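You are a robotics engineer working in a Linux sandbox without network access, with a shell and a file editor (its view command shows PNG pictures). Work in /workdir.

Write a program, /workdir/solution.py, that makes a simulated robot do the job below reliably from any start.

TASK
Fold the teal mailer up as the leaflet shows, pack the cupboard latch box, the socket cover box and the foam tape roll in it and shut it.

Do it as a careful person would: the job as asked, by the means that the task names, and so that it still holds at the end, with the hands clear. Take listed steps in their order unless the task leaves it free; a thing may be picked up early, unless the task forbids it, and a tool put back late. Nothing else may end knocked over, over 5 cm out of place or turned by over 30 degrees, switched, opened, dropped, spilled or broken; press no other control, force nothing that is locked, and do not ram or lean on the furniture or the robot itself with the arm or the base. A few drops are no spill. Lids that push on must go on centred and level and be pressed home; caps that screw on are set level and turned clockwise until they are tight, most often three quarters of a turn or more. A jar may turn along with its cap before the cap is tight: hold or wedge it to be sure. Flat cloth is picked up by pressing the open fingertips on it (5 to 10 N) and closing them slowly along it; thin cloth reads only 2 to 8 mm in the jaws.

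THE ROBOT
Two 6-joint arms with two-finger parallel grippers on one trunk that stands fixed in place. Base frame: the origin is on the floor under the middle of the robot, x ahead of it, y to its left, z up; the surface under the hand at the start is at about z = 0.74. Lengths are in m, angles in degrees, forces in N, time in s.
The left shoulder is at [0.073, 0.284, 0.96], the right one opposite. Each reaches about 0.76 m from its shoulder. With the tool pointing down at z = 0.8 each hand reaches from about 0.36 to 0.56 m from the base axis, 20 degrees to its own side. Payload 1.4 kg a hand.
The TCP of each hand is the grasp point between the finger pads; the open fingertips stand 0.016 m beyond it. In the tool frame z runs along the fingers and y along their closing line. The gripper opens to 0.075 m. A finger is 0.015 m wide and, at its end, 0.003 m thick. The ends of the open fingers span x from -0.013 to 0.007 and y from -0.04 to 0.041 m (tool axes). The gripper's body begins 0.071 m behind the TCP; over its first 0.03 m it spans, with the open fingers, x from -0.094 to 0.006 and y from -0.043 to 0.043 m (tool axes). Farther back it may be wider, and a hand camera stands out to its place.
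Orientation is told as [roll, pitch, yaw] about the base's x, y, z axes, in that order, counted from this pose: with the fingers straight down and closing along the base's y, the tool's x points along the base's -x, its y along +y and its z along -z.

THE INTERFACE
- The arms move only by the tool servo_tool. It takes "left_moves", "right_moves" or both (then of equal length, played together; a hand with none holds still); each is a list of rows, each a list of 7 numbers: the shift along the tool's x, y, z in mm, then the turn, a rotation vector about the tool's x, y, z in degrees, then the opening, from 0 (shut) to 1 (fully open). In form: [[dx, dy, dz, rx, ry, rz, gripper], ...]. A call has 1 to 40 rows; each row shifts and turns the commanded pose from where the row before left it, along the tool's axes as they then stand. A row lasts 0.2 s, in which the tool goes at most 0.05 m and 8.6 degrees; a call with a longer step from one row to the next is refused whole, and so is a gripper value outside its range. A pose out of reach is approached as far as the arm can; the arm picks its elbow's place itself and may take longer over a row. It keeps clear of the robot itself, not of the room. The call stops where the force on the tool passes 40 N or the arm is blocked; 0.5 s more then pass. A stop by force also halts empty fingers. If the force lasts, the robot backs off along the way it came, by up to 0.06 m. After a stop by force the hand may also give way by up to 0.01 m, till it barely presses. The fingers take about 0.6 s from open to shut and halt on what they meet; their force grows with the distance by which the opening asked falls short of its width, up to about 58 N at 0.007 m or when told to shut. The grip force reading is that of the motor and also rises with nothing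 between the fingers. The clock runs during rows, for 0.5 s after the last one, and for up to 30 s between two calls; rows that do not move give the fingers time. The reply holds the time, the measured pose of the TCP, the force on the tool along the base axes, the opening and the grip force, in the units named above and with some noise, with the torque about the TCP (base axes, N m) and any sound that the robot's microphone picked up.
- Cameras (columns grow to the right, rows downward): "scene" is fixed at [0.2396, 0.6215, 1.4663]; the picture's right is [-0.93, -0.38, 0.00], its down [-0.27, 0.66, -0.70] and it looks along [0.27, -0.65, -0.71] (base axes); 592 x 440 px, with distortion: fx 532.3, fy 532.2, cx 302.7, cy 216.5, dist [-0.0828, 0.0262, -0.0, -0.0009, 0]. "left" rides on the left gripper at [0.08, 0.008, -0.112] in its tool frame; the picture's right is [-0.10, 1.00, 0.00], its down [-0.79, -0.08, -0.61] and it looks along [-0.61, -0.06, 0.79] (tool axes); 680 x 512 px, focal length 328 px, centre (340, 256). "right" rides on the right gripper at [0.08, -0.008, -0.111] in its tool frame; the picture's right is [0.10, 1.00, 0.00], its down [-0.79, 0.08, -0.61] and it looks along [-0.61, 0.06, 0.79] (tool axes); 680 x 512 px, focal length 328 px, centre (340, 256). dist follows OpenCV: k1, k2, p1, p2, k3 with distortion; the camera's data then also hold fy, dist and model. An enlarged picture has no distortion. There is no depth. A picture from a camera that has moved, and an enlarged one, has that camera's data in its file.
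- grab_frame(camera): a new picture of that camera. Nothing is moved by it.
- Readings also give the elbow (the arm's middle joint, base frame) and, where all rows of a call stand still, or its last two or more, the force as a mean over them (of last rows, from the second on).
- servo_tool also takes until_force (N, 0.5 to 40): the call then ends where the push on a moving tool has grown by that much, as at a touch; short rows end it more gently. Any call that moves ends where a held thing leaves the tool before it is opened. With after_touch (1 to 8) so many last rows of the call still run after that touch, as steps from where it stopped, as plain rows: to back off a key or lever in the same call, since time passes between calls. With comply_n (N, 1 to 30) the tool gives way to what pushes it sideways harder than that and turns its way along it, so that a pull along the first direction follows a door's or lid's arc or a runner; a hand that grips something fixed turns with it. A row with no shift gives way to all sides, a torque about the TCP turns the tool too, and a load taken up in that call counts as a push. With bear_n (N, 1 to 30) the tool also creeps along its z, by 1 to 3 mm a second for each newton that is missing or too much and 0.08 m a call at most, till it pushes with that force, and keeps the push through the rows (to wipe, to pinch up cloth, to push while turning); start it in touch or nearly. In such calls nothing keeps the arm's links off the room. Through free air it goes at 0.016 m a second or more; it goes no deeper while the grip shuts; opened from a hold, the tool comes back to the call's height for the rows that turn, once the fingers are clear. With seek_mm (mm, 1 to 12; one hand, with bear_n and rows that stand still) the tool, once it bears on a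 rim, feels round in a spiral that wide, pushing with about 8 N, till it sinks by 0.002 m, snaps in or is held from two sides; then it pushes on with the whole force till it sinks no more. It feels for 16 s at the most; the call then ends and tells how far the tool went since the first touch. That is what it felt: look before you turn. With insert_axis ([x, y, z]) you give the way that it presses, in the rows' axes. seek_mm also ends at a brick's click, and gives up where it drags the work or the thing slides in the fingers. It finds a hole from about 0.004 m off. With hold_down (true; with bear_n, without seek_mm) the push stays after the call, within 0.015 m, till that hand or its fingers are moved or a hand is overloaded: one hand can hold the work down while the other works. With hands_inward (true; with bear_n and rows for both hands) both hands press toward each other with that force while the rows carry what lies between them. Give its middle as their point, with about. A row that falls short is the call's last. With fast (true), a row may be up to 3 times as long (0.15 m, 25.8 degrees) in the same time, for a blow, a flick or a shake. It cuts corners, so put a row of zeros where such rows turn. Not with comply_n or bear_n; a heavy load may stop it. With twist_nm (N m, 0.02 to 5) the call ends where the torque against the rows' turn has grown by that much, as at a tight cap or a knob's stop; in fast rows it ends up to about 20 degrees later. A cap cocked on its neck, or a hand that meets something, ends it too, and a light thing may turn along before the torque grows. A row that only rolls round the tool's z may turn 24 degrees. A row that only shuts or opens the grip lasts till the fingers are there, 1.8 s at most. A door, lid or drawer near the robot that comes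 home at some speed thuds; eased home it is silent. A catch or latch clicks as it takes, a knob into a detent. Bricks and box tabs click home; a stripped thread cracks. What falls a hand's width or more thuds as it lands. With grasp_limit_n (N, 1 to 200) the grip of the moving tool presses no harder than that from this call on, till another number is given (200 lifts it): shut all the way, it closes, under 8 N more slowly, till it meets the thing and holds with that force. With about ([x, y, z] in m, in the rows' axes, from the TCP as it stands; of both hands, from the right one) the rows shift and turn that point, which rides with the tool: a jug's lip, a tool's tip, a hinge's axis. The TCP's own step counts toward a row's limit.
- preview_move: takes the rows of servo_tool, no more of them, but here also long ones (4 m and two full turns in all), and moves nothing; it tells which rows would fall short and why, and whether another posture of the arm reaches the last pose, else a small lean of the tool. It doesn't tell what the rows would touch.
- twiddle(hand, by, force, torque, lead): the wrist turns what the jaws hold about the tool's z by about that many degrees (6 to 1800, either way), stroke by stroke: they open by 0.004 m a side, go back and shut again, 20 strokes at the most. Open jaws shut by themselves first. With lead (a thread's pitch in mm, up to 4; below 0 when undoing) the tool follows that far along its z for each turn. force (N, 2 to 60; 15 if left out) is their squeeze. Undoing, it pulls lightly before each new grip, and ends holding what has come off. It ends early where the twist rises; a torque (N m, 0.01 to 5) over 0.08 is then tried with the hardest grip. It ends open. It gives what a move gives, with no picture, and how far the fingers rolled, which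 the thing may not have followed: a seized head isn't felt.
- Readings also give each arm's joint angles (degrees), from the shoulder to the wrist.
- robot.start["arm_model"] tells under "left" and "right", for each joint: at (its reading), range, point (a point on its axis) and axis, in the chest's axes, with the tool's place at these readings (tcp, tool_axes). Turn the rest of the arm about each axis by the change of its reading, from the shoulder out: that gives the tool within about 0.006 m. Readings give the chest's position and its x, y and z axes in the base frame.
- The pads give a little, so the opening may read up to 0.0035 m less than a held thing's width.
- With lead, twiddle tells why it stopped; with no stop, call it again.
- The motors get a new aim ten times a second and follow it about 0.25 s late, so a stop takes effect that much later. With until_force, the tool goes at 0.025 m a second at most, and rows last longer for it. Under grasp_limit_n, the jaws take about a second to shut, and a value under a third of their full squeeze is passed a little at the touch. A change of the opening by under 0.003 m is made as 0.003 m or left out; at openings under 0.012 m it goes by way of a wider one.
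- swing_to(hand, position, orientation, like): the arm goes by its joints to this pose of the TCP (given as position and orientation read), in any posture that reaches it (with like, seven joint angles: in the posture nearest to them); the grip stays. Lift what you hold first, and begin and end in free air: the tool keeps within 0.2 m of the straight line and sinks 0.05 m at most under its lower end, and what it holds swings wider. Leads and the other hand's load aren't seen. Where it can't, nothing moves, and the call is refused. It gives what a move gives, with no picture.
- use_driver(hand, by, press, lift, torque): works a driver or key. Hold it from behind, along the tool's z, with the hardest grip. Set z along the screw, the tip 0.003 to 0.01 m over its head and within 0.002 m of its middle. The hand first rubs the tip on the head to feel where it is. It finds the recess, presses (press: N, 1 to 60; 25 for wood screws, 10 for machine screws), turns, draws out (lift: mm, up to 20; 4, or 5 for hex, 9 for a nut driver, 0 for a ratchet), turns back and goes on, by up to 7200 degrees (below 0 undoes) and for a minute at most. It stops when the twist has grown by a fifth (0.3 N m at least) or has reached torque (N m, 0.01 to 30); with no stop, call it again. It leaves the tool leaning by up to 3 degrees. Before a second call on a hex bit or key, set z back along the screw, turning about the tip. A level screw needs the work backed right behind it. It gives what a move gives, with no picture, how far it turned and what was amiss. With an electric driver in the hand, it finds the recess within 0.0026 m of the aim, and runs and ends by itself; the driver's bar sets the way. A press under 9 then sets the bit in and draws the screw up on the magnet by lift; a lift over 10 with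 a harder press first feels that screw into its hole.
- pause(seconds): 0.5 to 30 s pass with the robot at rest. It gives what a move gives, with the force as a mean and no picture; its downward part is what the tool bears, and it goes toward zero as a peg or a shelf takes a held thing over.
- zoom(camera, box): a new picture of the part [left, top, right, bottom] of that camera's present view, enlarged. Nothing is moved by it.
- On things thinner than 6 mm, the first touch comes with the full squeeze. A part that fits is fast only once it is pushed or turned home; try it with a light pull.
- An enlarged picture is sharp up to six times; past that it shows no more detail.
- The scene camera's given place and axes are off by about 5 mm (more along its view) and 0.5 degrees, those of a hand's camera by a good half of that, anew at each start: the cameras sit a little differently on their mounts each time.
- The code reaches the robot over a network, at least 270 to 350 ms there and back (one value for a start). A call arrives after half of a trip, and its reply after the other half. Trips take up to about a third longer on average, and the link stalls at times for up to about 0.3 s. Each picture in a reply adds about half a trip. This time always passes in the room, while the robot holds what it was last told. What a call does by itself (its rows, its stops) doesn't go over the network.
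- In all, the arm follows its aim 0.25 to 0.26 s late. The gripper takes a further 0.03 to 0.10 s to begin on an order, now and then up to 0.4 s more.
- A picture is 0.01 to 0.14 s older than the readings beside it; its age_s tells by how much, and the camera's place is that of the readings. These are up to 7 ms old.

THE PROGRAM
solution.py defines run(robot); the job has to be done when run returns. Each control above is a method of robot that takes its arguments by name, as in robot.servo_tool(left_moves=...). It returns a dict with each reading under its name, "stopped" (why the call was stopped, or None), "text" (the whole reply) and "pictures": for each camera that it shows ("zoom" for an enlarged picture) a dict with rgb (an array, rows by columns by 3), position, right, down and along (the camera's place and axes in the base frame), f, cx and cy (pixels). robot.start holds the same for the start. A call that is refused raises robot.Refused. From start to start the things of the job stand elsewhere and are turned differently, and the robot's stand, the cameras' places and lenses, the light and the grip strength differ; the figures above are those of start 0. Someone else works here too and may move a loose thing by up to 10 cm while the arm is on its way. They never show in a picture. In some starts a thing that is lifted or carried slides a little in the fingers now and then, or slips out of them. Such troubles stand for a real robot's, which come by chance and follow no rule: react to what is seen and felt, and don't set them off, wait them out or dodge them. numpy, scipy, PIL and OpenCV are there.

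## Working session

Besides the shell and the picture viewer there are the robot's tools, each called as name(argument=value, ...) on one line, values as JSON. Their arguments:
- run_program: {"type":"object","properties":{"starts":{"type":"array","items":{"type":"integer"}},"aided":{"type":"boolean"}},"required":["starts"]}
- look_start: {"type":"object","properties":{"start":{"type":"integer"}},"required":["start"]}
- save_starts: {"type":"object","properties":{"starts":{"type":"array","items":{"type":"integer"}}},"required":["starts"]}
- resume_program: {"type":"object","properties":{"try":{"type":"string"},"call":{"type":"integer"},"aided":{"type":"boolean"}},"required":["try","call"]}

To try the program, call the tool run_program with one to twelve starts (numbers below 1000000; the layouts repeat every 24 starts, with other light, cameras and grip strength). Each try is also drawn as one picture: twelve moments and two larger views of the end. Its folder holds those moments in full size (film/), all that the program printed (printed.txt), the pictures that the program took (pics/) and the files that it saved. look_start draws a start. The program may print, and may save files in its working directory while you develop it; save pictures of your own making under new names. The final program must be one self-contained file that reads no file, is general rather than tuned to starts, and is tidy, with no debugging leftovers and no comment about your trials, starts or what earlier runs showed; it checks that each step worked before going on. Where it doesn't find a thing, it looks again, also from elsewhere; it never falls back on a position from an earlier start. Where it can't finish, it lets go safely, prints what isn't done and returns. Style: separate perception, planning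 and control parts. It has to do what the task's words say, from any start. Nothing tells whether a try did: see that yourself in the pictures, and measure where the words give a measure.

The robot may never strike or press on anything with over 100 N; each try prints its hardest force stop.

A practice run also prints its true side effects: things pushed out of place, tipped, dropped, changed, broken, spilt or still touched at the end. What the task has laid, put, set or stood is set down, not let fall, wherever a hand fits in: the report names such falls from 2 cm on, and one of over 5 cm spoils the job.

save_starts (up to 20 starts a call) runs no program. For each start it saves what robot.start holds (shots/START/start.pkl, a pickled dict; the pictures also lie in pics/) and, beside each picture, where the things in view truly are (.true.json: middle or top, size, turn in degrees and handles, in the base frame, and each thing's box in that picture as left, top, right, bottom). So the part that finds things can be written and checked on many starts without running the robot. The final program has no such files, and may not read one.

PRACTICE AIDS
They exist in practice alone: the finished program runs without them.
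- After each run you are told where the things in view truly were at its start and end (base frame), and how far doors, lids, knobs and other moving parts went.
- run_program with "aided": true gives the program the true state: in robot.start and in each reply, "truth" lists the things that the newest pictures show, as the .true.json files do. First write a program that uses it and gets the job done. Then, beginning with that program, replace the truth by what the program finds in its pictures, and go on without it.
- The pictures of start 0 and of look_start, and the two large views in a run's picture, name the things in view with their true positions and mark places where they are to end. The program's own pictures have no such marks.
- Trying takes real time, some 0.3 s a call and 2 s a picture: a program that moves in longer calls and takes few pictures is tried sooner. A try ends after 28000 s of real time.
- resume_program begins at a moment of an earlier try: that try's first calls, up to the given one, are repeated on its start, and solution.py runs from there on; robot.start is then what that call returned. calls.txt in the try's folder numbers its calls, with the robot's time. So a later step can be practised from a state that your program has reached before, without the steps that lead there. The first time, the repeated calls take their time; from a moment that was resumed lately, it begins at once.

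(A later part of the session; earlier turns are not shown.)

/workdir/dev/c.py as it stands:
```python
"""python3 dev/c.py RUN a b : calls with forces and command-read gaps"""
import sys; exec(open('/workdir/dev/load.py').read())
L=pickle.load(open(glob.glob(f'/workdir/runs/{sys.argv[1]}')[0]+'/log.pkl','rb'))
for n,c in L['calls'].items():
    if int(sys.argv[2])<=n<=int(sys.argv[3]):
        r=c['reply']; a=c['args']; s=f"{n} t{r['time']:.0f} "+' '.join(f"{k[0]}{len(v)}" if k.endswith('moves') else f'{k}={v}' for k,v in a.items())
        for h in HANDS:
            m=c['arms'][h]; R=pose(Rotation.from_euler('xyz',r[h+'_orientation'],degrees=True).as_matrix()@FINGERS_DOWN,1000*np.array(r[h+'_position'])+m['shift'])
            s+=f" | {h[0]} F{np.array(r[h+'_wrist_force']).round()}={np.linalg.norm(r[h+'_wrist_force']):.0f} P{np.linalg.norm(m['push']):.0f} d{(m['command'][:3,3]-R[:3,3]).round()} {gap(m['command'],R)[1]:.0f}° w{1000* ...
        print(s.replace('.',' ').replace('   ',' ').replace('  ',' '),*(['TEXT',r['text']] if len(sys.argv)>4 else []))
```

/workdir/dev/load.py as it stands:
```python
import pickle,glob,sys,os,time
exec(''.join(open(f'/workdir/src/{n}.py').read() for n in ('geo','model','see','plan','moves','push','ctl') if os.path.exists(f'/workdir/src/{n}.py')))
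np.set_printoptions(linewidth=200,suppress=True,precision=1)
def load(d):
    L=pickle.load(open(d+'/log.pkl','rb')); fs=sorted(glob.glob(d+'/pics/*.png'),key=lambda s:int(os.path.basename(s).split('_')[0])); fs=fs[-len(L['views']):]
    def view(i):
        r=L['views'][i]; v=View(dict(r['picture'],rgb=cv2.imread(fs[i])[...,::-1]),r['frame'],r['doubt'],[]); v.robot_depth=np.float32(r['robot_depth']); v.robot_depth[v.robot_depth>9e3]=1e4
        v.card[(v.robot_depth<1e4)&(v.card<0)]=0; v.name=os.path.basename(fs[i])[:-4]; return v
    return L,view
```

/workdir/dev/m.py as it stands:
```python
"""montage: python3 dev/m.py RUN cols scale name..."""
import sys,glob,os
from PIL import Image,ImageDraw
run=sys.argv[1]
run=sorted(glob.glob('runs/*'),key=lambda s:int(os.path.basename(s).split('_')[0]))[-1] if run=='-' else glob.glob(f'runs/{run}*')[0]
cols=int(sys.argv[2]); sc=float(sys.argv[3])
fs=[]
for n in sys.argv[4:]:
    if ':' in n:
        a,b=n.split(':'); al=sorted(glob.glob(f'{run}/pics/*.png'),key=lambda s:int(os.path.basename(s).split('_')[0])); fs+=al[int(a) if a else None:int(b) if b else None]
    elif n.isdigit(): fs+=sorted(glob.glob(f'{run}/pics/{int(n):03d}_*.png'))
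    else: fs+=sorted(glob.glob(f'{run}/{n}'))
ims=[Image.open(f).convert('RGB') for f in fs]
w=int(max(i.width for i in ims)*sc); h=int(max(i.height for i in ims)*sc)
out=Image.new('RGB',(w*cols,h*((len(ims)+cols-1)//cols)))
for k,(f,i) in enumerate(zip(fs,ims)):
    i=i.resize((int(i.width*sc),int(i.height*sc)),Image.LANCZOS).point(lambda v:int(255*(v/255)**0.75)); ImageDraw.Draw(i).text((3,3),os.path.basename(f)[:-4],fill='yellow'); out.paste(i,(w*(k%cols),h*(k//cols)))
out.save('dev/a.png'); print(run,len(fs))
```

View /workdir/dev/b.png

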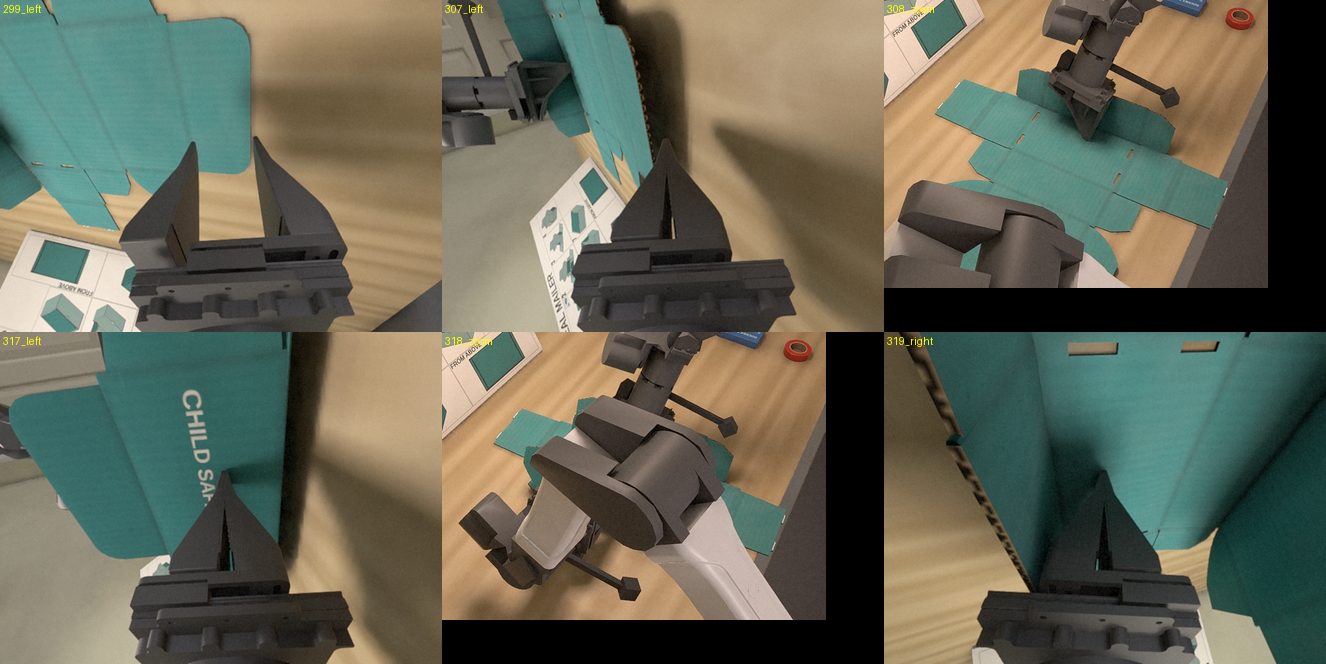

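```bash
cd /workdir; ls runs/066_start22/film; grep -h "lag.*at \[34\|back=.*lid=" runs/066_start*/log.txt runs/059_start*/log.txt | grep -v "front=" | cut -c1-120 | head -50
```

```text
00_0s.png
01_12s.png
02_53s.png
03_88s.png
04_110s.png
05_143s.png
06_195s.png
07_245s.png
08_311s.png
09_389s.png
10_547s.png
11_629s.png
342 look#13 n245 l2 0.3s [403. -30.  93.] back=-0 lid=8
354   lag 249 l at [34. 10. 55.] short by [  3.   1. -13.]
364 look#14 n255 l3 0.9s [406. -30.  93.] back=56 lid=9 flap=-1
393 look#13 n265 l2 0.6s [405. -31.  92.] back=-0 lid=7
406   lag 269 l at [34. 10. 55.] short by [  2.   1. -13.]
428 look#14 n278 l4 6.1s [407. -30.  92.] back=58 lid=6 flap=-1
573 look#29 n362 r2 0.5s [408.  31. -92.] back=-0 lid=6
594 look#30 n371 r2 0.4s [409.  33. -92.] back=58 lid=8 flap=-1
396 look#16 n275 l2 0.6s [377. -24.  94.] back=-0 lid=9
408   lag 279 l at [34. 10. 55.] short by [  5.   5. -15.]
423 look#17 n288 l4 2.2s [378. -24.  94.] back=57 lid=9 flap=-1
392 look#15 n268 l2 0.5s [407. -29.  93.] back=-0 lid=7
404   lag 272 l at [34. 10. 55.] short by [  2.   1. -14.]
414 look#16 n277 l2 0.4s [409. -29.  93.] back=57 lid=8 flap=-1
392 look#12 n272 l2 0.4s [404. -32.  92.] back=-0 lid=10
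404   lag 276 l at [34. 10. 55.] short by [-13.   4. -23.]
433 look#13 n289 l5 12.9s [404. -32.  92.] back=23 lid=63 flap=-8 ERR lid=-54 back=37 flap=8 x=-6 y=8
452   lag 293 l at [34. 10. 55.] short by [ -5.   1. -15.]
474 look#14 n303 l4 7.9s [410. -40.  92.] back=19 lid=75 flap=-18 ERR lid=-66 back=41 flap=18
491   lag 307 l at [34. 10. 55.] short by [ 35.   2. -65.]
513 look#15 n317 l4 7.6s [410. -40.  92.] back=6 lid=72 flap=-84 ERR flap=84 lid=-63 back=54 LW=7 RW=7
530   lag 321 l at [34. 10. 55.] short by [ 17.   3. -28.]
553 look#16 n331 l4 8.9s [410. -39.  92.] back=5 lid=62 flap=-83 ERR lid=-54 flap=83 back=55 LW=-6 RW=-6
580 look#17 n341 l3 1.6s [411. -39.  92.] back=-0 lid=28 flap=-77 ERR flap=48
604 look#19 n354 l2 0.8s [409. -40.  92.] back=12 lid=65 ERR back=18 flap=-6 lid=-47
627 look#20 n364 l3 2.0s [411. -39.  92.] back=-0 lid=27 flap=-72 ERR flap=41
456 look#14 n304 r2 0.3s [404.  29. -93.] back=-0 lid=7
486 look#15 n317 r4 2.5s [407.  28. -93.] back=58 lid=6 flap=-1
392 look#13 n260 r2 0.5s [409.  28. -92.] back=-0 lid=7
423 look#14 n273 r4 3.0s [411.  29. -92.] back=57 lid=8 flap=-1
383 look#14 n265 l2 0.5s [403. -33.  92.] back=-0 lid=8
394   lag 269 l at [34. 10. 55.] short by [  3.   5. -13.]
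404 look#15 n274 l2 0.5s [407. -33.  93.] back=57 lid=13 flap=-1
366 look#13 n243 l2 1.0s [405. -33.  92.] back=-0 lid=8
378   lag 247 l at [34. 10. 55.] short by [  3.  -1. -13.]
401 look#14 n256 l4 5.3s [405. -33.  92.] back=58 lid=5 flap=-1 ERR lid=4
413 look#14 n271 r2 0.3s [408.  28. -93.] back=-0 lid=7
444 look#15 n284 r4 1.6s [408.  28. -93.] back=57 lid=8 flap=-1
```

View /workdir/dev/a.png

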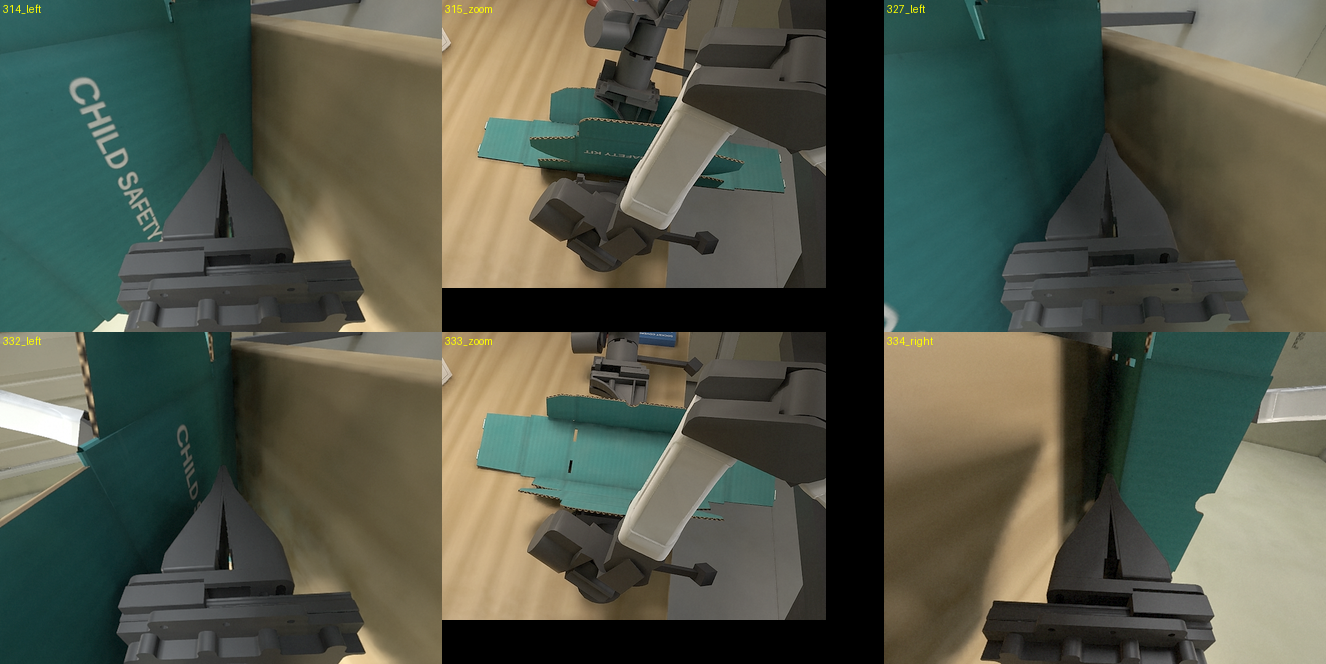

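```bash
cd /workdir; sed -n 1,262p src/see.py
```

```text
# ======================================================================= perception: pictures

SHRINK = 4  # areas are compared on pictures this much smaller


def tealness(colour):
    """Over 0.15 on the mailer's card, about 0 on grey, below 0 on wood."""
    red, green, blue = np.moveaxis(colour, -1, 0)
    mean = (green + blue) / 2
    return (mean - red - 3 * np.maximum(0, blue - 1.2 * green - 4)) / (mean + red + 25)


def camera_frame(picture):
    return pose(orthonormal([picture["right"], picture["down"], picture["along"]]), 1000 * np.array(picture["position"]))


def nudged(frame, change):
    """A frame shifted, and turned about its own origin, along the base axes."""
    return pose(twist(change)[:3, :3] @ frame[:3, :3], frame[:3, 3] + change[:3])


class View:
    """A picture with its camera's pose, the doubt about that (mm, degrees) and the robot's parts in the way."""

    def __init__(self, picture, frame, doubt, parts):
        self.frame, self.doubt = frame, np.repeat(doubt, 3).astype(float)
        self.focal, self.centre = picture["f"], np.array([picture["cx"], picture["cy"]]) - 0.5
        rgb = np.ascontiguousarray(picture["rgb"])
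        if np.any(picture.get("dist", 0)):
            matrix = np.array([[self.focal, 0, self.centre[0]], [0, self.focal, self.centre[1]], [0, 0, 1]])
            rgb = cv2.undistort(rgb, matrix, np.array(picture["dist"], float))
        self.colour = cv2.GaussianBlur(rgb.astype(np.float32), (0, 0), 0.7)
        self.size = np.array(rgb.shape[1::-1])
        self.small = cv2.resize(self.colour[:self.size[1] // SHRINK * SHRINK, :self.size[0] // SHRINK * SHRINK],
                                tuple(self.size // SHRINK), interpolation=cv2.INTER_AREA)
        self.robot_depth = np.full(self.small.shape[:2], 1e4, np.float32)
        for part in parts:
            pixels, depth = self.project(part)
            if depth.max() > 15:
                mask = cv2.dilate(self.fill([cv2.convexHull(np.float32(pixels[depth > 15]))[:, 0]]), np.ones((3, 3)))
                self.robot_depth[mask > 0] = np.minimum(self.robot_depth[mask > 0], depth.mean())
        teal = tealness(self.small)
        self.card = np.where(teal > 0, np.clip((teal - 0.08) / 0.07, -0.5, 1), np.clip(teal / 0.08 - 0.5, -1, 0))
        self.card[(self.robot_depth < 1e4) & (self.card < 0)] = 0

    def moved(self, change):
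        other = copy.copy(self)
        other.frame = nudged(self.frame, change)
        return other

    def project(self, points):
        local = (points - self.frame[:3, 3]) @ self.frame[:3, :3]
        return local[..., :2] / np.maximum(local[..., 2:], 4) * self.focal + self.centre, local[..., 2]

    def fill(self, outlines):
        """Small mask of outlines given in pixels."""
        mask = np.zeros(self.small.shape[:2], np.uint8)
        for outline in outlines:
            cv2.fillPoly(mask, [np.int32(((outline + 0.5) / SHRINK - 0.5) * 16)], 1, shift=4)
        return mask

    def shows(self, pixels, depth):
        """Whether points lie in the picture and before the robot."""
        inside = (depth > 25) & np.all((pixels > 4) & (pixels < self.size - 5), -1)
        columns, rows = np.moveaxis(np.where(inside[..., None], pixels / SHRINK, 0).astype(int), -1, 0)
        return inside & (depth < self.robot_depth[rows, columns] - 20)

    def sample(self, pixels):
        return cv2.remap(self.colour, np.float32(pixels), None, cv2.INTER_LINEAR, borderMode=cv2.BORDER_REPLICATE)


def climb(score, start, steps, rounds=3):
    """Pattern search for a maximum; the steps are halved each round."""
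    best, value = np.array(start, float), score(np.array(start, float))
    for halvings in range(rounds):
        moves = [sign * move / 2 ** halvings for move in np.diag(steps) for sign in (1, -1)]
        for _ in range(12):
            before = value
            for move in moves:
                tried = score(best + move)
                if tried > value:
                    best, value = best + move, tried
            if value == before:
                break
    return best, value


# ======================================================================= perception: the mailer


class Outline:
    """Points along the panels' borders on the flat blank."""

    SPACING = 5.0

    def __init__(self):
        rows = []
        for index, panel in enumerate(PANELS.values()):
            corners = np.array(panel[3], float)
            sense = np.sign(cv2.contourArea(np.float32(corners), oriented=True))
            for a, b in zip(corners, np.roll(corners, -1, 0)):
                count = max(1, round(np.linalg.norm(b - a) / self.SPACING))
                out = sense * unit([b[1] - a[1], a[0] - b[0]])
                rows += [(index, *(a + (b - a) * (k + 0.5) / count), *out) for k in range(count)]
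        rows = np.array(rows)
        self.panel, self.points, self.out = rows[:, 0].astype(int), rows[:, 1:3], np.pad(rows[:, 3:], ((0, 0), (0, 1)))
        beyond = chart_at(CHART, *(self.points + 1.6 * rows[:, 3:]).T)
        child, parent = np.maximum(beyond, self.panel), np.minimum(beyond, self.panel)
        self.hinge = np.where([PARENTS[c] == p for c, p in zip(child, parent)], child, 0)
        self.starts = np.flatnonzero(np.diff(self.panel)) + 1

    def placed(self, mailer, heights):
        frames = mailer.frames[self.panel]
        return rotated(frames, np.c_[self.points, heights]) + frames[:, :3, 3]


OUTLINE = Outline()


def silhouette(mailer, view):
    pixels, _ = view.project(OUTLINE.placed(mailer, np.full(len(OUTLINE.panel), CARD / 2)))
    return view.fill(np.split(pixels, OUTLINE.starts))


def area_score(mailer, view):
    """Teal minus other pixels under the mailer's silhouette."""
    return float((silhouette(mailer, view) * view.card).sum()) * SHRINK ** 2


def hidden_by(mailer, eye, points):
    """Whether a panel stands between the eye and each point."""
    start, ends = mailer.in_panels(eye[None]), mailer.in_panels(points)
    rays = ends - start
    share = (CARD / 2 - start[..., 2]) / (rays[..., 2] + 1e-9)
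    hits = start + share[..., None] * rays
    before = (share > 0) & (np.abs(ends[..., 2] - CARD / 2) > CARD / 2 + 0.3) & (share < 1)
    return (before & (chart_at(CHART, hits[..., 0], hits[..., 1]) == np.arange(len(PANELS))[:, None])).any(0)


class Edges:
    """The borders of a mailer that a view should show, and the nearest teal edges within reach pixels of them."""

    def __init__(self, mailer, view, reach):
        eye = view.frame[:3, 3]
        heights = mailer.in_panels(eye[None])[OUTLINE.panel, 0, 2] - CARD / 2
        points = OUTLINE.placed(mailer, np.where(heights > 0, CARD, 0))
        pixels, depth = view.project(points)
        sharp = (OUTLINE.hinge == 0) | (np.abs(mailer.values[OUTLINE.hinge + 2]) > 35)
        index = np.flatnonzero(sharp & view.shows(pixels, depth) & (np.abs(heights) > 0.16 * np.linalg.norm(points - eye, axis=1)))
        index = index[~hidden_by(mailer, eye, points[index])]
        self.panel, self.crease = OUTLINE.panel[index], OUTLINE.hinge[index] > 0
        self.points, self.pixels, self.depth = points[index], pixels[index], depth[index]
        frames = mailer.frames[self.panel, :3, :3]
        out = rotated(frames, OUTLINE.out[index])
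        along = view.project(self.points + np.cross(out, frames[:, :, 2]))[0] - self.pixels
        self.lengths = np.linalg.norm(along, axis=1) + 1e-9
        self.normals = along[:, ::-1] * (1, -1) / self.lengths[:, None]
        self.normals *= np.sign(((view.project(self.points + out)[0] - self.pixels) * self.normals).sum(1))[:, None]
        self.offsets, self.strength = self.search(view, reach) if len(index) else (np.zeros(0), np.zeros(0))

    def search(self, view, reach):
        steps = np.arange(-reach - 3.0, reach + 4)
        profile = view.sample(self.pixels[:, None] + self.normals[:, None] * steps[:, None])
        slope = np.linalg.norm(profile[:, 2:] - profile[:, :-2], axis=2)
        before, here, after, inner = slope[:, 1:-3], slope[:, 2:-2], slope[:, 3:-1], profile[:, :-6]
        strength = np.minimum(here / (0.22 * np.linalg.norm(inner, axis=2) + 6), 1)
        strength *= (here >= before) & (here >= after) & (tealness(inner) > 0.1)
        rows, best = np.arange(len(profile)), (strength * (1 - 0.5 * np.abs(steps[3:-3]) / reach)).argmax(1)
        before, here, after = before[rows, best], here[rows, best], after[rows, best]
        fraction = np.clip(0.5 * (before - after) / np.minimum(before - 2 * here + after, -1e-3), -0.5, 0.5)
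        return steps[3 + best] + fraction, strength[rows, best]

    def score(self):
        """Pixels of border that lie on an edge, less those that do not."""
        return float((np.minimum(self.lengths, 2.5) * (self.strength - np.where(self.crease, 0.25, 0.5))).sum()) * Outline.SPACING

    def gradients(self, mailer, view):
        """How far each border point moves along its normal with the mailer's values and the camera's pose."""
        slant = -((self.pixels - view.centre) * self.normals).sum(1) / view.focal
        pull = (np.c_[self.normals, slant] * (view.focal / self.depth)[:, None]) @ view.frame[:3, :3].T
        axes = rotated(mailer.frames, HINGE_AXES)
        axes[0] = (0, 0, 1)
        hinges = rotated(mailer.frames, HINGE_POINTS) + mailer.frames[:, :3, 3]
        turning = (np.cross(self.points, pull) @ axes.T - pull @ np.cross(axes, hinges).T) * CARRIED_BY[self.panel]
        return (np.c_[pull[:, :2], np.radians(turning)],
                -np.c_[pull, np.radians(np.cross(self.points - view.frame[:3, 3], pull))])


class Fit:
    """The mailer and the cameras, drawn from a guess onto the edges that the views show."""

    def __init__(self, views, guess, doubt, start=None, reaches=(16, 10, 6, 4, 3, 3)):
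        size = len(guess.values)
        prior = np.r_[guess.values, np.zeros(6 * len(views))]
        stiffness = np.concatenate([doubt, *(view.doubt for view in views)]) ** -2.0
        state = np.r_[(start or guess).values, prior[size:]]
        for reach in reaches:
            self.mailer = Mailer(state[:size])
            self.views = [view.moved(change) for view, change in zip(views, state[size:].reshape(-1, 6))]
            self.edges = [Edges(self.mailer, view, reach) for view in self.views]
            blocks, offsets, weights = [], [], []
            for number, (view, edges) in enumerate(zip(self.views, self.edges)):
                block = np.zeros((len(edges.points), len(state)))
                block[:, :size], block[:, size + 6 * number:size + 6 * number + 6] = edges.gradients(self.mailer, view)
                noise = 0.7 + np.where(edges.crease, 1.5, 0.4) * view.focal / edges.depth + 0.1 * reach
                blocks.append(block)
                offsets.append(edges.offsets)
                weights.append((edges.strength > 0.4) * edges.strength / noise ** 2 / 3)
            jacobian, offsets, weights = np.vstack(blocks), np.concatenate(offsets), np.concatenate(weights)
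            step = np.zeros(len(state))
            for scale in (1.0, 0.4, 0.3):
                robust = weights / (1 + ((offsets - jacobian @ step) / (scale * reach)) ** 2) ** 2
                information = jacobian.T @ (jacobian * robust[:, None]) + np.diag(stiffness)
                step = np.linalg.solve(information, jacobian.T @ (robust * offsets) + stiffness * (prior - state))
            state = state + step
        self.mailer, self.covariance = Mailer(state[:size]), np.linalg.inv(information)
        self.doubt = np.sqrt(np.diag(self.covariance)[:size])
        self.surprise = float((stiffness * (state - prior) ** 2).sum())

    def hits(self, key=None):
        """How many points of the cut borders (of one panel) lie on edges, and how many should."""
        found = np.concatenate([(edges.strength > 0.5)[~edges.crease & (edges.panel == PANEL[key] if key else True)]
                                for edges in self.edges])
        return int(found.sum()), len(found)


def agreement(mailer, views):
    return sum(area_score(mailer, view) / 6 + Edges(mailer, view, 3).score() for view in views)


def place_by_area(views, guess, wide):
    """The guess, shifted and turned so that it covers the most teal."""
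    def score(place):
        mailer = Mailer(np.r_[place, guess.values[3:]])
        return sum(area_score(mailer, view) for view in views)

    starts = guess.values[:3] + (lattice((-120, 120, 9), (-120, 120, 9), (-45, 45, 7)) if wide else np.zeros((1, 3)))
    place, _ = max((climb(score, start, (10, 10, 4)) for start in sorted(starts, key=score)[-3:]), key=lambda peak: peak[1])
    return Mailer(np.r_[place, guess.values[3:]])


def settle(views, guess, doubt, spans):
    """A fit in which the folds with a span have been searched all over it."""
    fit = Fit(views, guess, doubt, reaches=(16, 10, 6, 4))
    together = [fit.mailer.but({key: low + share * (high - low) for key, (low, high) in spans.items()}) for share in np.linspace(0, 1, 12)]
    mailer = max([fit.mailer] + together * (len(spans) > 1), key=lambda tried: agreement(tried, fit.views))
    for key in list(spans) * min(2, len(spans)):
        angles = np.r_[mailer[key], np.linspace(*spans[key], 22)]
        mailer = max((mailer.but({key: angle}) for angle in angles), key=lambda tried: agreement(tried, fit.views))
    return Fit(views, guess, doubt, mailer, reaches=(10, 6, 4, 3, 3))


def track(views, guess, doubt, spans):
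    """The mailer as these views show it, or None if they leave it in doubt."""
    fits = []
    for wide in (None, False, True):
        fits.append(settle(views, guess if wide is None else place_by_area(views, guess, wide), doubt, spans))
        best = max(fits, key=lambda fit: agreement(fit.mailer, fit.views))
        found, expected = best.hits()
        if found > 0.75 * expected or (wide is not None and found > 0.6 * expected):
```

```bash
cd /workdir; sed -n 1,125p src/model.py; cat dev/t9.py
```

```text
# ======================================================================= the mailer
# Its frame: origin on the table under the middle of the base, X toward the lid, Y to the left.

CARD = 3.0
HALF_X = 54.0       # hinges of the front and back walls
HALF_Y = 93.3       # hinges of the outer side walls
WALL = 73.0         # height of the walls
LID = 104.6
LID_END = 298.0     # free edge of the tuck flap on the flat blank
STRIP_END = 244.0   # free edge of an inner wall on the flat blank
SIDES = {"left": 1, "right": -1}


def mirrored(half):
    return half + [(x, -y) for x, y in half[::-1]]


def cut_panels():
    """name: (parent, a point on the hinge, direction away from it, outline) on the flat blank."""
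    notch = [(-126.5 + 11 * np.sin(a), 11 * np.cos(a)) for a in np.radians([60, 30, 0])]
    panels = {
        "base": (None, (0, 0), (1, 0), mirrored([(-54, 90.3), (-53, 93.3), (53, 93.3), (54, 90.3)])),
        "front": ("base", (-54, 0), (-1, 0), [(-115.5, 0)] + mirrored(notch + [(-126.5, 90.3), (-54, 90.3)])),
        "back": ("base", (54, 0), (1, 0), mirrored([(54, 90.3), (127, 90.3)])),
        "lid": ("back", (127, 0), (1, 0), mirrored([(127, 82.2), (231.6, 82.2)])),
        "flap": ("lid", (231.6, 0), (1, 0),
                 mirrored([(231.6, 77.5), (276, 77.5), (284.4, 75.8), (291.5, 71), (296.3, 64), (298, 55.5)])),
    }
    ear = [(57.3, 90), (57.3, 136.8), (61.3, 140.8), (109.3, 140.8), (123.3, 116.5), (124.7, 90)]
    wing = [(129.3, 82.2), (132.7, 97), (140.7, 113.8), (155, 129.5), (174, 145.8), (202.7, 145.8), (224.7, 82.2)]
    for side, sign in SIDES.items():
        for name, parent, hinge, outline in (
            ("front ear", "front", 90, [(-x, y) for x, y in ear]),
            ("back ear", "back", 90, ear),
            ("outer", "base", 93.3, [(-54, 93.3), (-55.5, 97), (-55.5, 166.3), (55.5, 166.3), (55.5, 97), (54, 93.3)]),
            ("top", f"{side} outer", 166.3, [(-51.3, 166.3), (-51.3, 173.2), (51.3, 173.2), (51.3, 166.3)]),
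            ("inner", f"{side} top", 173.2, [(-51.3, 173.2), (-48.3, 243.8), (48.3, 243.8), (51.3, 173.2)]),
            ("wing", "lid", 82.2, wing),
        ):
            panels[f"{side} {name}"] = (parent, (0, sign * hinge), (0, sign), [(x, sign * y) for x, y in outline])
    return panels


PANELS = cut_panels()
PANEL = {name: index for index, name in enumerate(PANELS)}
PARENTS = [PANEL.get(panel[0]) for panel in PANELS.values()]
HINGE_POINTS = np.array([(*panel[1], CARD / 2) for panel in PANELS.values()])
HINGE_AXES = np.array([(panel[2][1], -panel[2][0], 0.0) for panel in PANELS.values()])
BOUNDS = np.array([[(*np.min(panel[3], 0), 0), (*np.max(panel[3], 0), CARD)] for panel in PANELS.values()])


def carrying_hinges():
    """For each panel, the panels whose hinges carry it."""
    carried = np.eye(len(PANELS), dtype=bool)
    for index, parent in enumerate(PARENTS[1:], 1):
        carried[index] |= carried[parent]
    return carried


def panel_chart():
    """Picture of the flat blank at 1 mm a pixel, holding each panel's index and -1 beside it."""
    chart = np.full((900, 900), -1, np.int16)
    for index, panel in enumerate(PANELS.values()):
        cv2.fillPoly(chart, [np.int32(np.round(8 * (np.array(panel[3]) + 450)))], index, shift=3)
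    return chart


HINGES = generators(HINGE_POINTS, HINGE_AXES)
CARRIED_BY = carrying_hinges()
CHART = panel_chart()


def chart_at(chart, x, y):
    return chart[np.clip(y + 450.5, 0, 899).astype(int), np.clip(x + 450.5, 0, 899).astype(int)]


class Mailer:
    """Where the mailer stands ("x", "y", "yaw") and how far each panel is folded up from its parent."""

    KEYS = {key: index for index, key in enumerate(["x", "y", "yaw", *list(PANELS)[1:]])}

    def __init__(self, values):
        self.values = np.pad(np.array(values, float), (0, len(self.KEYS) - len(values)))
        self.place = on_table(*self.values[:3])
        self.local = turned(HINGES, np.r_[0, self.values[3:]])
        for index, parent in enumerate(PARENTS[1:], 1):
            self.local[index] = self.local[parent] @ self.local[index]
        self.frames = self.place @ self.local

    def __getitem__(self, key):
        return self.values[self.KEYS[key]]

    def but(self, changes):
        values = self.values.copy()
        for key, value in changes.items():
            values[self.KEYS[key]] = value
        return Mailer(values)

    def at(self, place):
        return self.but({"x": place[0, 3], "y": place[1, 3], "yaw": heading(place)})

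    def in_panels(self, points):
        """Points of the base frame as seen from each panel, in the coordinates of the flat blank."""
        return (points - self.frames[:, None, :3, 3]) @ self.frames[:, :3, :3]

    def distance(self, points):
        local = self.in_panels(points)
        outside = np.maximum(np.maximum(BOUNDS[:, :1] - local, local - BOUNDS[:, 1:]), 0)
        return np.sqrt((outside ** 2).sum(-1).min())


# ======================================================================= the robot's body

OPEN = 75.0         # full opening of a gripper
TIP = 16.0          # the fingertips stand this far beyond the TCP
FINGERTIPS = (0.0, 0.0, TIP)
PALM_EDGE = (6.0, 0.0, -71.0)


def lattice(*ranges):
    return np.stack(np.meshgrid(*(np.linspace(*spread) for spread in ranges), indexing="ij"), -1).reshape(-1, len(ranges))


FINGER = np.array([(x, y, TIP - depth) for depth in (0, 6, 14, 24, 36, 48, 61, 74, 87)
"""offline replay of looks: python3 dev/t9.py [-a] RUN[:i,j] ..."""
exec(open('/workdir/dev/load.py').read())
ALL='-a' in sys.argv
def abbr(n): return n if ' ' not in n else ''.join(w[0] for w in n.split()).upper()
for spec in [a for a in sys.argv[1:] if a!='-a']:
    run,_,sel=spec.partition(':')
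    for d in sorted(glob.glob(f'runs/{run}') or glob.glob(f'runs/{run}*')):
        L,view=load(d); nv=0;tot=0
        for i,r in enumerate(L['looks']):
            if sel and str(i) not in sel.split(','): continue
            vs=[view(k) for k in range(r['first'],r['last'])]; t0=time.time(); fit=None
            for n in range(min(r['least'],len(vs)),len(vs)+1):
                fit=track(vs[:n],Mailer(r['guess']),r['doubt'],r['spans'])
                if fit: break
            f=fit or settle(vs,Mailer(r['guess']),r['doubt'],r['spans']); T=r['truth']
            err={k:(f.mailer[k]-v if k in 'xy' else wrap(f.mailer[k]-v)) for k,v in T.items()}
            bad={k:e for k,e in err.items() if abs(e)>{'x':4,'y':4,'yaw':2}.get(k,4)}; tot+=1; nv+=n-r['least']
            if bad or not fit or ALL or sel: print(d[5:],i,'st',r['step'],'OK ' if fit else 'BAD',n,'hits',f.hits(),'doubt',f.doubt[:3],{abbr(k):round(float(f.doubt[Mailer.KEYS[k]]),1) for k in r['spans']},' '.join(f'{abbr(k)}={e:.0f}({T[k]:.0f})' for k,e in bad.items()),f'{time.time()-t0:.1f}s')
        print(d,tot,'looks, extra views',nv)
```

```bash
cd /workdir; sed -n 262,272p src/see.py; grep -h "ERR\|not to be made" runs/066_start*/log.txt | cut -c1-130 | head -60
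```

```text
        if found > 0.75 * expected or (wide is not None and found > 0.6 * expected):
            sure = np.all(best.doubt[:3] < (2, 2, 1)) and all(best.doubt[Mailer.KEYS[key]] < (15 if "top" in key or "inner" in key else 5) for key in spans)
            return best if sure else None
    return None


CELL, PLAN_RIGHT, PLAN_SHAPE = 4.0, -700.0, (225, 350)  # plans of the table: rows run along x, columns along y


def plan_points(height):
    x, y = CELL * np.indices(PLAN_SHAPE)
328 look#12 n237 l1 0.1s [401. -30.  92.]  ERR x=-4
422 look#16 n286 l3 0.7s [408. -64.  93.] back=86 front=78 lid=11 ERR LBE=5 RBE=5
447 look#17 n299 r3 0.7s [409. -41.  93.] back=86 front=85 lid=10 ERR LBE=5 RBE=5
472 look#18 n312 r3 0.6s [408. -15.  93.] back=86 front=85 lid=10 ERR LBE=5 RBE=5
498 look#19 n325 r3 0.7s [406.   8.  93.] back=86 front=87 lid=10 ERR LBE=5 RBE=5 LFE=8
468 look#15 n298 l3 1.2s [405. -48.  92.] back=83 front=78 lid=9 ERR lid=-5
666 look#29 n405 l1 0.1s [404.   4.  -0.]  ERR x=-4
717 look#31 n434 l1 0.2s [404.   4.  -0.] back=83 front=86 ERR x=-4
731 look#32 n442 l2 0.5s [405.   3.   0.] LO=-0 LI=5 ERR LI=14 LT=-12
752 look#33 n453 l2 0.5s [407.   2.   0.] LO=38 LI=6 ERR LI=8
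831 look#37 n502 r2 0.8s [405.  -1.  -2.] RO=-0 RI=13 ERR RI=10 RT=-8
878 TROUBLE 523 the mailer is not to be made out
919 look#39 n550 r2 0.6s [407.   2.  -1.] RO=52 RT=55 RI=57 ERR RFE=7 RBE=9
946 look#40 n568 l3 1.1s [412.  23.   5.] RO=39 RT=3 RI=48 ERR RI=-5 RT=7 RFE=-4
652 look#32 n402 r3 0.7s [409.  56. -93.] back=89 front=74 lid=10 ERR RBE=12 LBE=11
484 look#19 n321 r3 0.6s [377. -22.  93.] back=85 front=86 lid=11 ERR LFE=4
509 look#20 n334 r3 0.7s [377. -12.  92.] back=84 front=89 lid=11 ERR LFE=13 RFE=12
735 look#36 n467 l2 0.5s [410.   4.   1.] LO=-0 LI=18 ERR LI=4
783 TROUBLE 490 the mailer is not to be made out
783 look#37 n490 l6 10.6s [410.   4.   1.] LO=15 LI=63 ERR LI=-48 LT=-12 LO=23 back=21 RFE=14 x=140 y=21 yaw=82
813 look#38 n505 l5 5.2s [270. -17. -81.]  ERR LI=42 LT=8 LO=-42 front=-5 back=-4 RBE=34 y=165 yaw=-61
824 look#39 n511 r2 0.7s [ 304. -166.  -30.]  ERR RO=-5 RT=4
835 look#40 n519 l3 0.1s [ 305. -168.  -30.]  ERR RO=-5 RT=5 RI=4
842 look#41 n523 r2 0.8s [ 305. -168.  -30.]  ERR RO=-4 RT=5
850 look#42 n529 l3 0.1s [ 306. -169.  -30.]  ERR RO=-4 RT=5 RI=4
481 TROUBLE 304 the mailer is not to be made out
481 look#17 n304 l6 11.5s [409. -29.  93.] back=60 front=78 lid=8 ERR front=11 back=29 x=-14 y=38
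244 look#0 n183 l3 0.1s [424. -55.  43.]  ERR x=-4
340 look#7 n235 r2 0.2s [430. -62.  76.] front=75 ERR front=19
433 look#13 n289 l5 12.9s [404. -32.  92.] back=23 lid=63 flap=-8 ERR lid=-54 back=37 flap=8 x=-6 y=8
474 look#14 n303 l4 7.9s [410. -40.  92.] back=19 lid=75 flap=-18 ERR lid=-66 back=41 flap=18
513 look#15 n317 l4 7.6s [410. -40.  92.] back=6 lid=72 flap=-84 ERR flap=84 lid=-63 back=54 LW=7 RW=7
553 look#16 n331 l4 8.9s [410. -39.  92.] back=5 lid=62 flap=-83 ERR lid=-54 flap=83 back=55 LW=-6 RW=-6
580 look#17 n341 l3 1.6s [411. -39.  92.] back=-0 lid=28 flap=-77 ERR flap=48
604 look#19 n354 l2 0.8s [409. -40.  92.] back=12 lid=65 ERR back=18 flap=-6 lid=-47
627 look#20 n364 l3 2.0s [411. -39.  92.] back=-0 lid=27 flap=-72 ERR flap=41
552 look#17 n350 r3 0.6s [407.  59. -93.] back=89 front=73 lid=8 ERR RBE=13 LBE=12
674 look#26 n421 r1 0.1s [409.   5.   0.]  ERR x=-4
723 look#30 n445 r1 0.1s [409.   5.   0.]  ERR x=-4
316 look#7 n212 l2 0.2s [414.  65. -79.] front=13 ERR y=4
497 look#16 n311 r3 0.7s [410.  60. -92.] back=87 front=77 lid=10 ERR back=6 lid=-7 RBE=8 LBE=7
522 look#17 n324 l3 1.2s [410.  37. -93.] back=87 front=84 lid=9 ERR lid=-5
549 look#18 n337 l3 0.6s [409.  17. -93.] back=87 front=86 lid=9 ERR lid=-5 LFE=4
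```

```bash
cd /workdir; python3 dev/m.py 066_start10 3 0.65 106:108 121:123 126:128;  python3 dev/c.py 066_start10 524 548 | cut -c1-150;  python3 dev/c.py 066_start10 454 466 | cut -c1-150
```

```text
runs/066_start10 6
525 t884 r22 | l F[ 1 -2 25 ]=25 P26 d[-95 68 -65 ] 24° w0 | r F[-0 0 2 ]=2 P0 d[-1 1 -3 ] 1° w0
527 t889 r17 | l F[ 2 -2 25 ]=25 P26 d[-95 68 -65 ] 24° w0 | r F[ 4 -2 -1 ]=5 P2 d[-0 2 -0 ] 1° w60
529 t897 r32 | l F[ 1 -2 26 ]=26 P26 d[-95 67 -65 ] 24° w0 | r F[-5 -2 7 ]=9 P0 d[ 1 -7 -10 ] 2° w26
532 t901 r13 | l F[ 1 -1 25 ]=25 P26 d[-95 67 -65 ] 24° w0 | r F[-10 -5 27 ]=29 P26 d[-74 -52 -67 ] 20° w21
535 t904 r5 | l F[ 2 -2 25 ]=25 P26 d[-95 67 -65 ] 24° w0 | r F[-5 -0 27 ]=28 P26 d[-74 -53 -66 ] 20° w20
538 t907 r6 | l F[ 4 -2 25 ]=25 P26 d[-95 67 -65 ] 24° w0 | r F[-11 -4 33 ]=35 P30 d[-87 -60 -73 ] 23° w20
541 t910 r5 | l F[ 2 -1 25 ]=25 P26 d[-95 67 -65 ] 24° w0 | r F[-7 -4 33 ]=34 P30 d[-86 -58 -73 ] 23° w20
544 t915 r10 | l F[ 2 -1 24 ]=24 P26 d[-95 67 -65 ] 24° w0 | r F[-8 -4 8 ]=12 P0 d[ 0 -0 -9 ] 1° w16
546 t916 r1 grasp_limit_n=200 | l F[ 1 -0 25 ]=25 P26 d[-95 67 -65 ] 24° w0 | r F[-2 -0 4 ]=4 P0 d[-2 -3 -9 ] 2° w40
548 t919 r8 | l F[ 1 -1 25 ]=25 P26 d[-95 67 -65 ] 24° w0 | r F[ 3 1 -5 ]=6 P0 d[-1 -1 -1 ] 1° w40
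455 t756 l8 | l F[-6 -7 3 ]=10 P0 d[ 2 0 -2 ] 0° w0 | r F[-2 -0 25 ]=25 P26 d[-102 -72 -65 ] 25° w0
457 t761 l17 | l F[1 2 0 ]=2 P2 d[-0 -2 0 ] 0° w60 | r F[ 0 -0 25 ]=25 P26 d[-102 -72 -65 ] 25° w0
459 t769 l32 | l F[-1 -4 8 ]=9 P0 d[ 1 2 -7 ] 1° w14 | r F[ 0 -0 24 ]=24 P26 d[-103 -72 -65 ] 25° w0
462 t773 l13 | l F[-3 0 27 ]=27 P26 d[-72 47 -64 ] 19° w11 | r F[ 1 1 25 ]=25 P26 d[-103 -72 -65 ] 25° w0
465 t777 l9 | l F[-4 1 1 ]=4 P0 d[ 0 -1 -6 ] 1° w11 | r F[-1 -0 26 ]=26 P26 d[-103 -72 -65 ] 25° w0
```

View /workdir/dev/a.png

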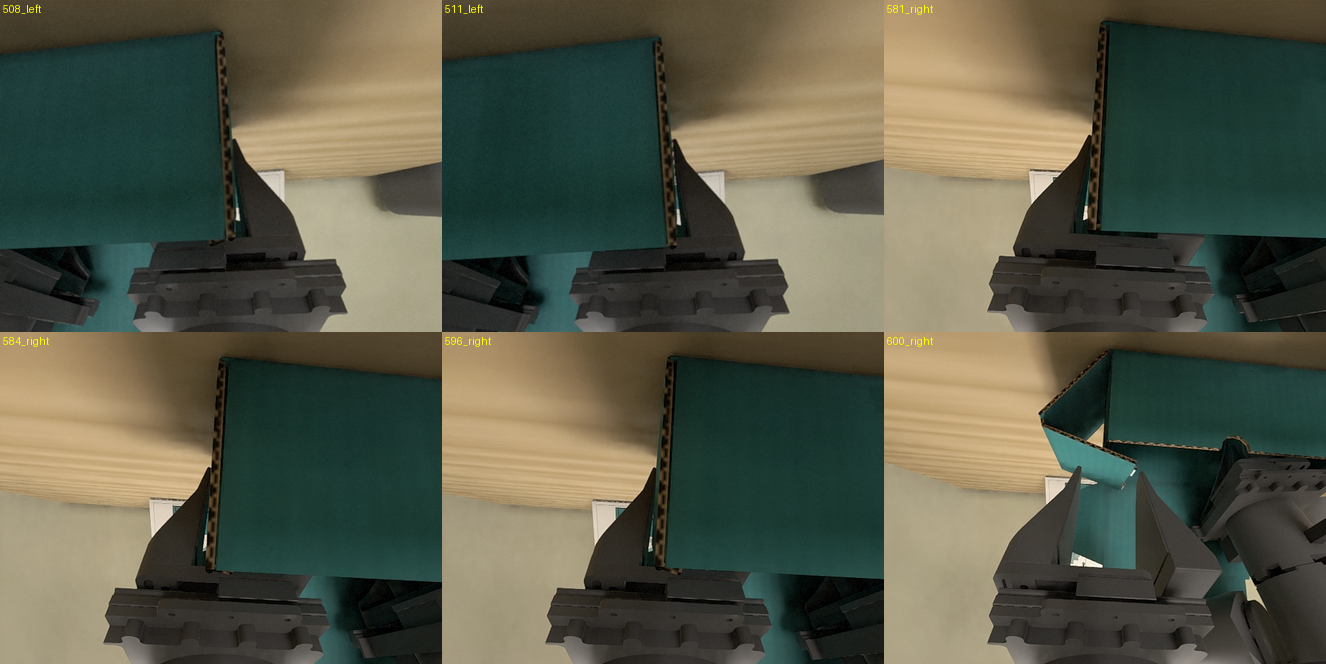

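```bash
cd /workdir; for r in 060* 061* 062* 063* 064* 065*; do for d in runs/$r; do echo "## $d"; grep -h "peek.*w=\|click" $d/log.txt | sed -E 's/(RBE|RFE|lid|x|y|yaw)=[-0-9]+ ?//g' | cut -c1-130 | tail -14; done; done 2>/dev/null | tail -70
```

```text
## runs/060_start0
736   peek v9  LI=69 LT=9 front=84 back=81 LFE=84 LO=56 LBE=86 
## runs/061_start9
743   ~ 454 heard: click, click
822   peek v13  RI=66 LI=96 front=88 LFE=90 LO=90 RT=90 LBE=90 back=88 LT=84 
835   peek v14  LI=96 front=88 LFE=90 LO=90 LBE=90 back=88 LT=84 RT=73 RI=50 RO=9 
856   peek v19  LI=96 front=88 LFE=90 LO=90 LBE=90 back=88 LT=84 RO=8 
902   peek v25  RO=9 LI=95 LO=90 LFE=90 front=88 LBE=90 back=88 LT=85 RT=42 
910   peek v26  RO=9 LI=95 LO=90 LFE=90 front=91 LBE=90 back=91 LT=84 RT=42 
954   peek v32  LI=94 RO=9 LFE=90 LO=90 front=90 LBE=90 RI=34 back=90 LT=86 
960   peek v33  LI=93 RO=9 LO=90 LFE=90 front=90 LBE=90 back=90 RI=34 LT=86 
1003   peek v38  LI=93 RO=9 LFE=90 LO=90 front=90 LBE=90 RI=35 LT=86 back=90 
1008   peek v39  RO=9 LI=93 LO=90 LFE=90 front=90 LBE=90 RI=35 back=90 LT=86 
1049   peek v44  LI=93 LFE=90 LO=90 RO=9 LBE=90 LT=86 front=90 RI=35 RT=59 
1055   peek v45  LI=93 LFE=90 LO=90 RO=9 LBE=90 LT=86 front=91 RI=35 RT=59 
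## runs/062_start0
944   peek v70 w=74.7 tip=[ 2. 67. 71.] LT=4 LI=73 LO=91 LFE=95 LBE=94 front=84 back=83 
949   peek v71 w=44.5 tip=[ 0. 71. 60.] LI=128 LT=-18 LFE=101 LO=91 front=84 LBE=138 back=92 LW=-3 
952   peek v72  LI=105 LT=11 LFE=97 LO=83 front=84 LBE=91 back=82 
980   peek v78 w=0.0 tip=[  2. -39.  17.] front=84 back=82 LFE=95 LBE=91 LO=53 LI=75 
989   peek v79 w=0.0 tip=[124. 126. 130.] front=84 back=82 LI=75 LFE=95 LBE=91 LT=4 
993   peek v80 w=0.0 tip=[ 53. 126. 127.] LW=6 front=84 LI=75 back=87 LT=4 LBE=91 LO=53 LFE=95 
996   peek v81 w=0.0 tip=[ 80. 175. 132.] front=84 back=83 LI=75 LT=4 LFE=95 LBE=91 
1002   peek v82 w=0.0 tip=[-90.  84.  47.] LFE=95 front=84 back=83 LO=58 LT=3 LI=75 LBE=91 
1004   peek v83 w=0.0 tip=[-74.  82.  53.] LFE=95 front=84 back=82 LI=74 LO=62 LT=3 LBE=91 
1007   peek v84 w=0.0 tip=[-86. 134.  44.] front=84 back=82 LFE=95 LT=3 LO=53 LI=74 LBE=91 
1013   peek v85 w=74.9 tip=[ 1. 67. 70.] LT=4 LI=75 LFE=95 LO=91 LBE=94 front=84 back=82 
1018   peek v86 w=44.5 tip=[-1. 72. 60.] LI=118 LT=-5 LFE=100 LO=91 LBE=132 front=84 back=89 
1021   peek v87  LI=105 LT=11 LFE=97 LO=82 front=83 LBE=91 back=82 
1041   peek v92 w=0.0 tip=[  0. -35.  12.] front=83 back=81 LFE=94 LBE=90 LO=41 
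## runs/063_start0
713   peek v8 w=21.9 tip=[  2. 105.  97.] LI=18 LT=7 back=83 front=84 LO=83 LFE=98 LBE=91 
716   peek v9 w=47.7 tip=[ -1.  68. 106.] LI=27 LT=17 back=83 front=84 LO=91 LFE=102 LBE=100 
719   peek v10 w=61.2 tip=[ 5. 51. 91.] LT=78 LI=34 back=83 front=84 LO=92 LFE=106 LBE=103 
721   peek v11 w=49.6 tip=[12. 49. 63.] LI=55 LT=89 LO=89 LFE=91 LBE=91 back=83 front=84 
724   peek v12 w=8.7 tip=[15. 64. 38.] LI=66 LO=89 LT=90 LBE=89 LFE=89 back=83 front=84 
727   peek v13 w=8.7 tip=[37. 57. 35.] LI=59 LBE=89 LO=89 LT=90 back=83 LFE=89 front=84 
731   peek v14 w=8.4 tip=[35. 56. 25.] LI=59 LBE=89 LO=89 LT=91 back=84 LFE=89 front=84 
## runs/064_start0
714   peek v8 w=59.5 tip=[ -1. 117.  74.] LT=8 LI=17 LO=84 LFE=98 back=83 front=84 LBE=91 
717   peek v9 w=73.7 tip=[-5. 94. 72.] LT=18 LI=32 LO=91 LFE=98 LBE=94 back=83 front=84 
720   peek v10 w=67.8 tip=[-3. 77. 56.] LT=61 LO=91 LFE=98 LI=36 LBE=97 back=83 front=84 
724   peek v11 w=53.0 tip=[ 9. 70. 35.] LI=41 LO=89 LT=90 LFE=92 LBE=90 back=83 front=84 
727   peek v12 w=21.9 tip=[27. 83. 23.] LI=87 LO=90 LBE=90 LT=81 LFE=90 back=84 front=84 
728   peek v13 w=10.6 tip=[28. 89. 22.] LO=90 LI=109 LBE=91 LT=69 LFE=91 back=83 front=84 
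732   peek v14 w=10.4 tip=[26. 91. 20.] LO=90 LI=109 LBE=90 LT=70 LFE=90 back=83 front=84 
735   peek v15 w=8.9 tip=[21. 96. 13.] LO=90 LI=102 LBE=90 LT=79 LFE=90 back=83 front=84 
738   ~ 478 heard: click, click
738   peek v16 w=10.8 tip=[22. 95. 12.] LI=90 LO=90 LBE=90 LT=90 LFE=90 front=88 back=84 
741   peek v17 w=10.8 tip=[29. 89. 20.] LI=90 LO=90 LBE=90 LT=90 LFE=90 front=88 back=85 
779   peek v25 w=0.0 tip=[ 6. 40. 14.] LI=90 LO=90 LFE=90 front=88 LBE=90 LT=89 back=88 
828   peek v31  RI=10 LI=86 LO=90 LFE=90 front=88 LBE=90 back=88 LT=94 RT=4 RO=17 
849   peek v34  RI=15 LI=86 LO=90 LFE=90 LBE=90 front=88 back=88 RT=6 LT=94 RO=25 
## runs/065_start9
695   peek v1 w=0.0 tip=[56. 55. 23.] LBE=168 back=59 front=72 LFE=94 
777   peek v10 w=60.3 tip=[  2. 117.  79.] LT=18 LI=8 LO=81 front=84 back=82 LFE=94 LBE=101 
785   peek v11 w=10.4 tip=[30. 88. 24.] LO=90 LI=110 LBE=90 LT=70 LFE=90 front=84 back=82 
790   peek v12 w=12.2 tip=[23. 92. 15.] LO=90 LI=110 LBE=91 LT=69 LFE=91 front=84 back=82 
792   peek v13 w=9.6 tip=[22. 91. 15.] LO=90 LI=110 LBE=91 LT=69 LFE=91 front=84 back=82 
795   peek v14 w=11.1 tip=[20. 93. 10.] LO=90 LI=109 LBE=90 LT=69 LFE=90 front=84 back=82 
798   peek v15 w=14.0 tip=[20. 91. 10.] LO=90 LI=109 LBE=90 LT=70 LFE=90 front=84 back=82 
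801   peek v16 w=14.0 tip=[29. 87. 21.] LO=90 LI=109 LBE=90 LT=69 LFE=90 front=84 back=82 
```

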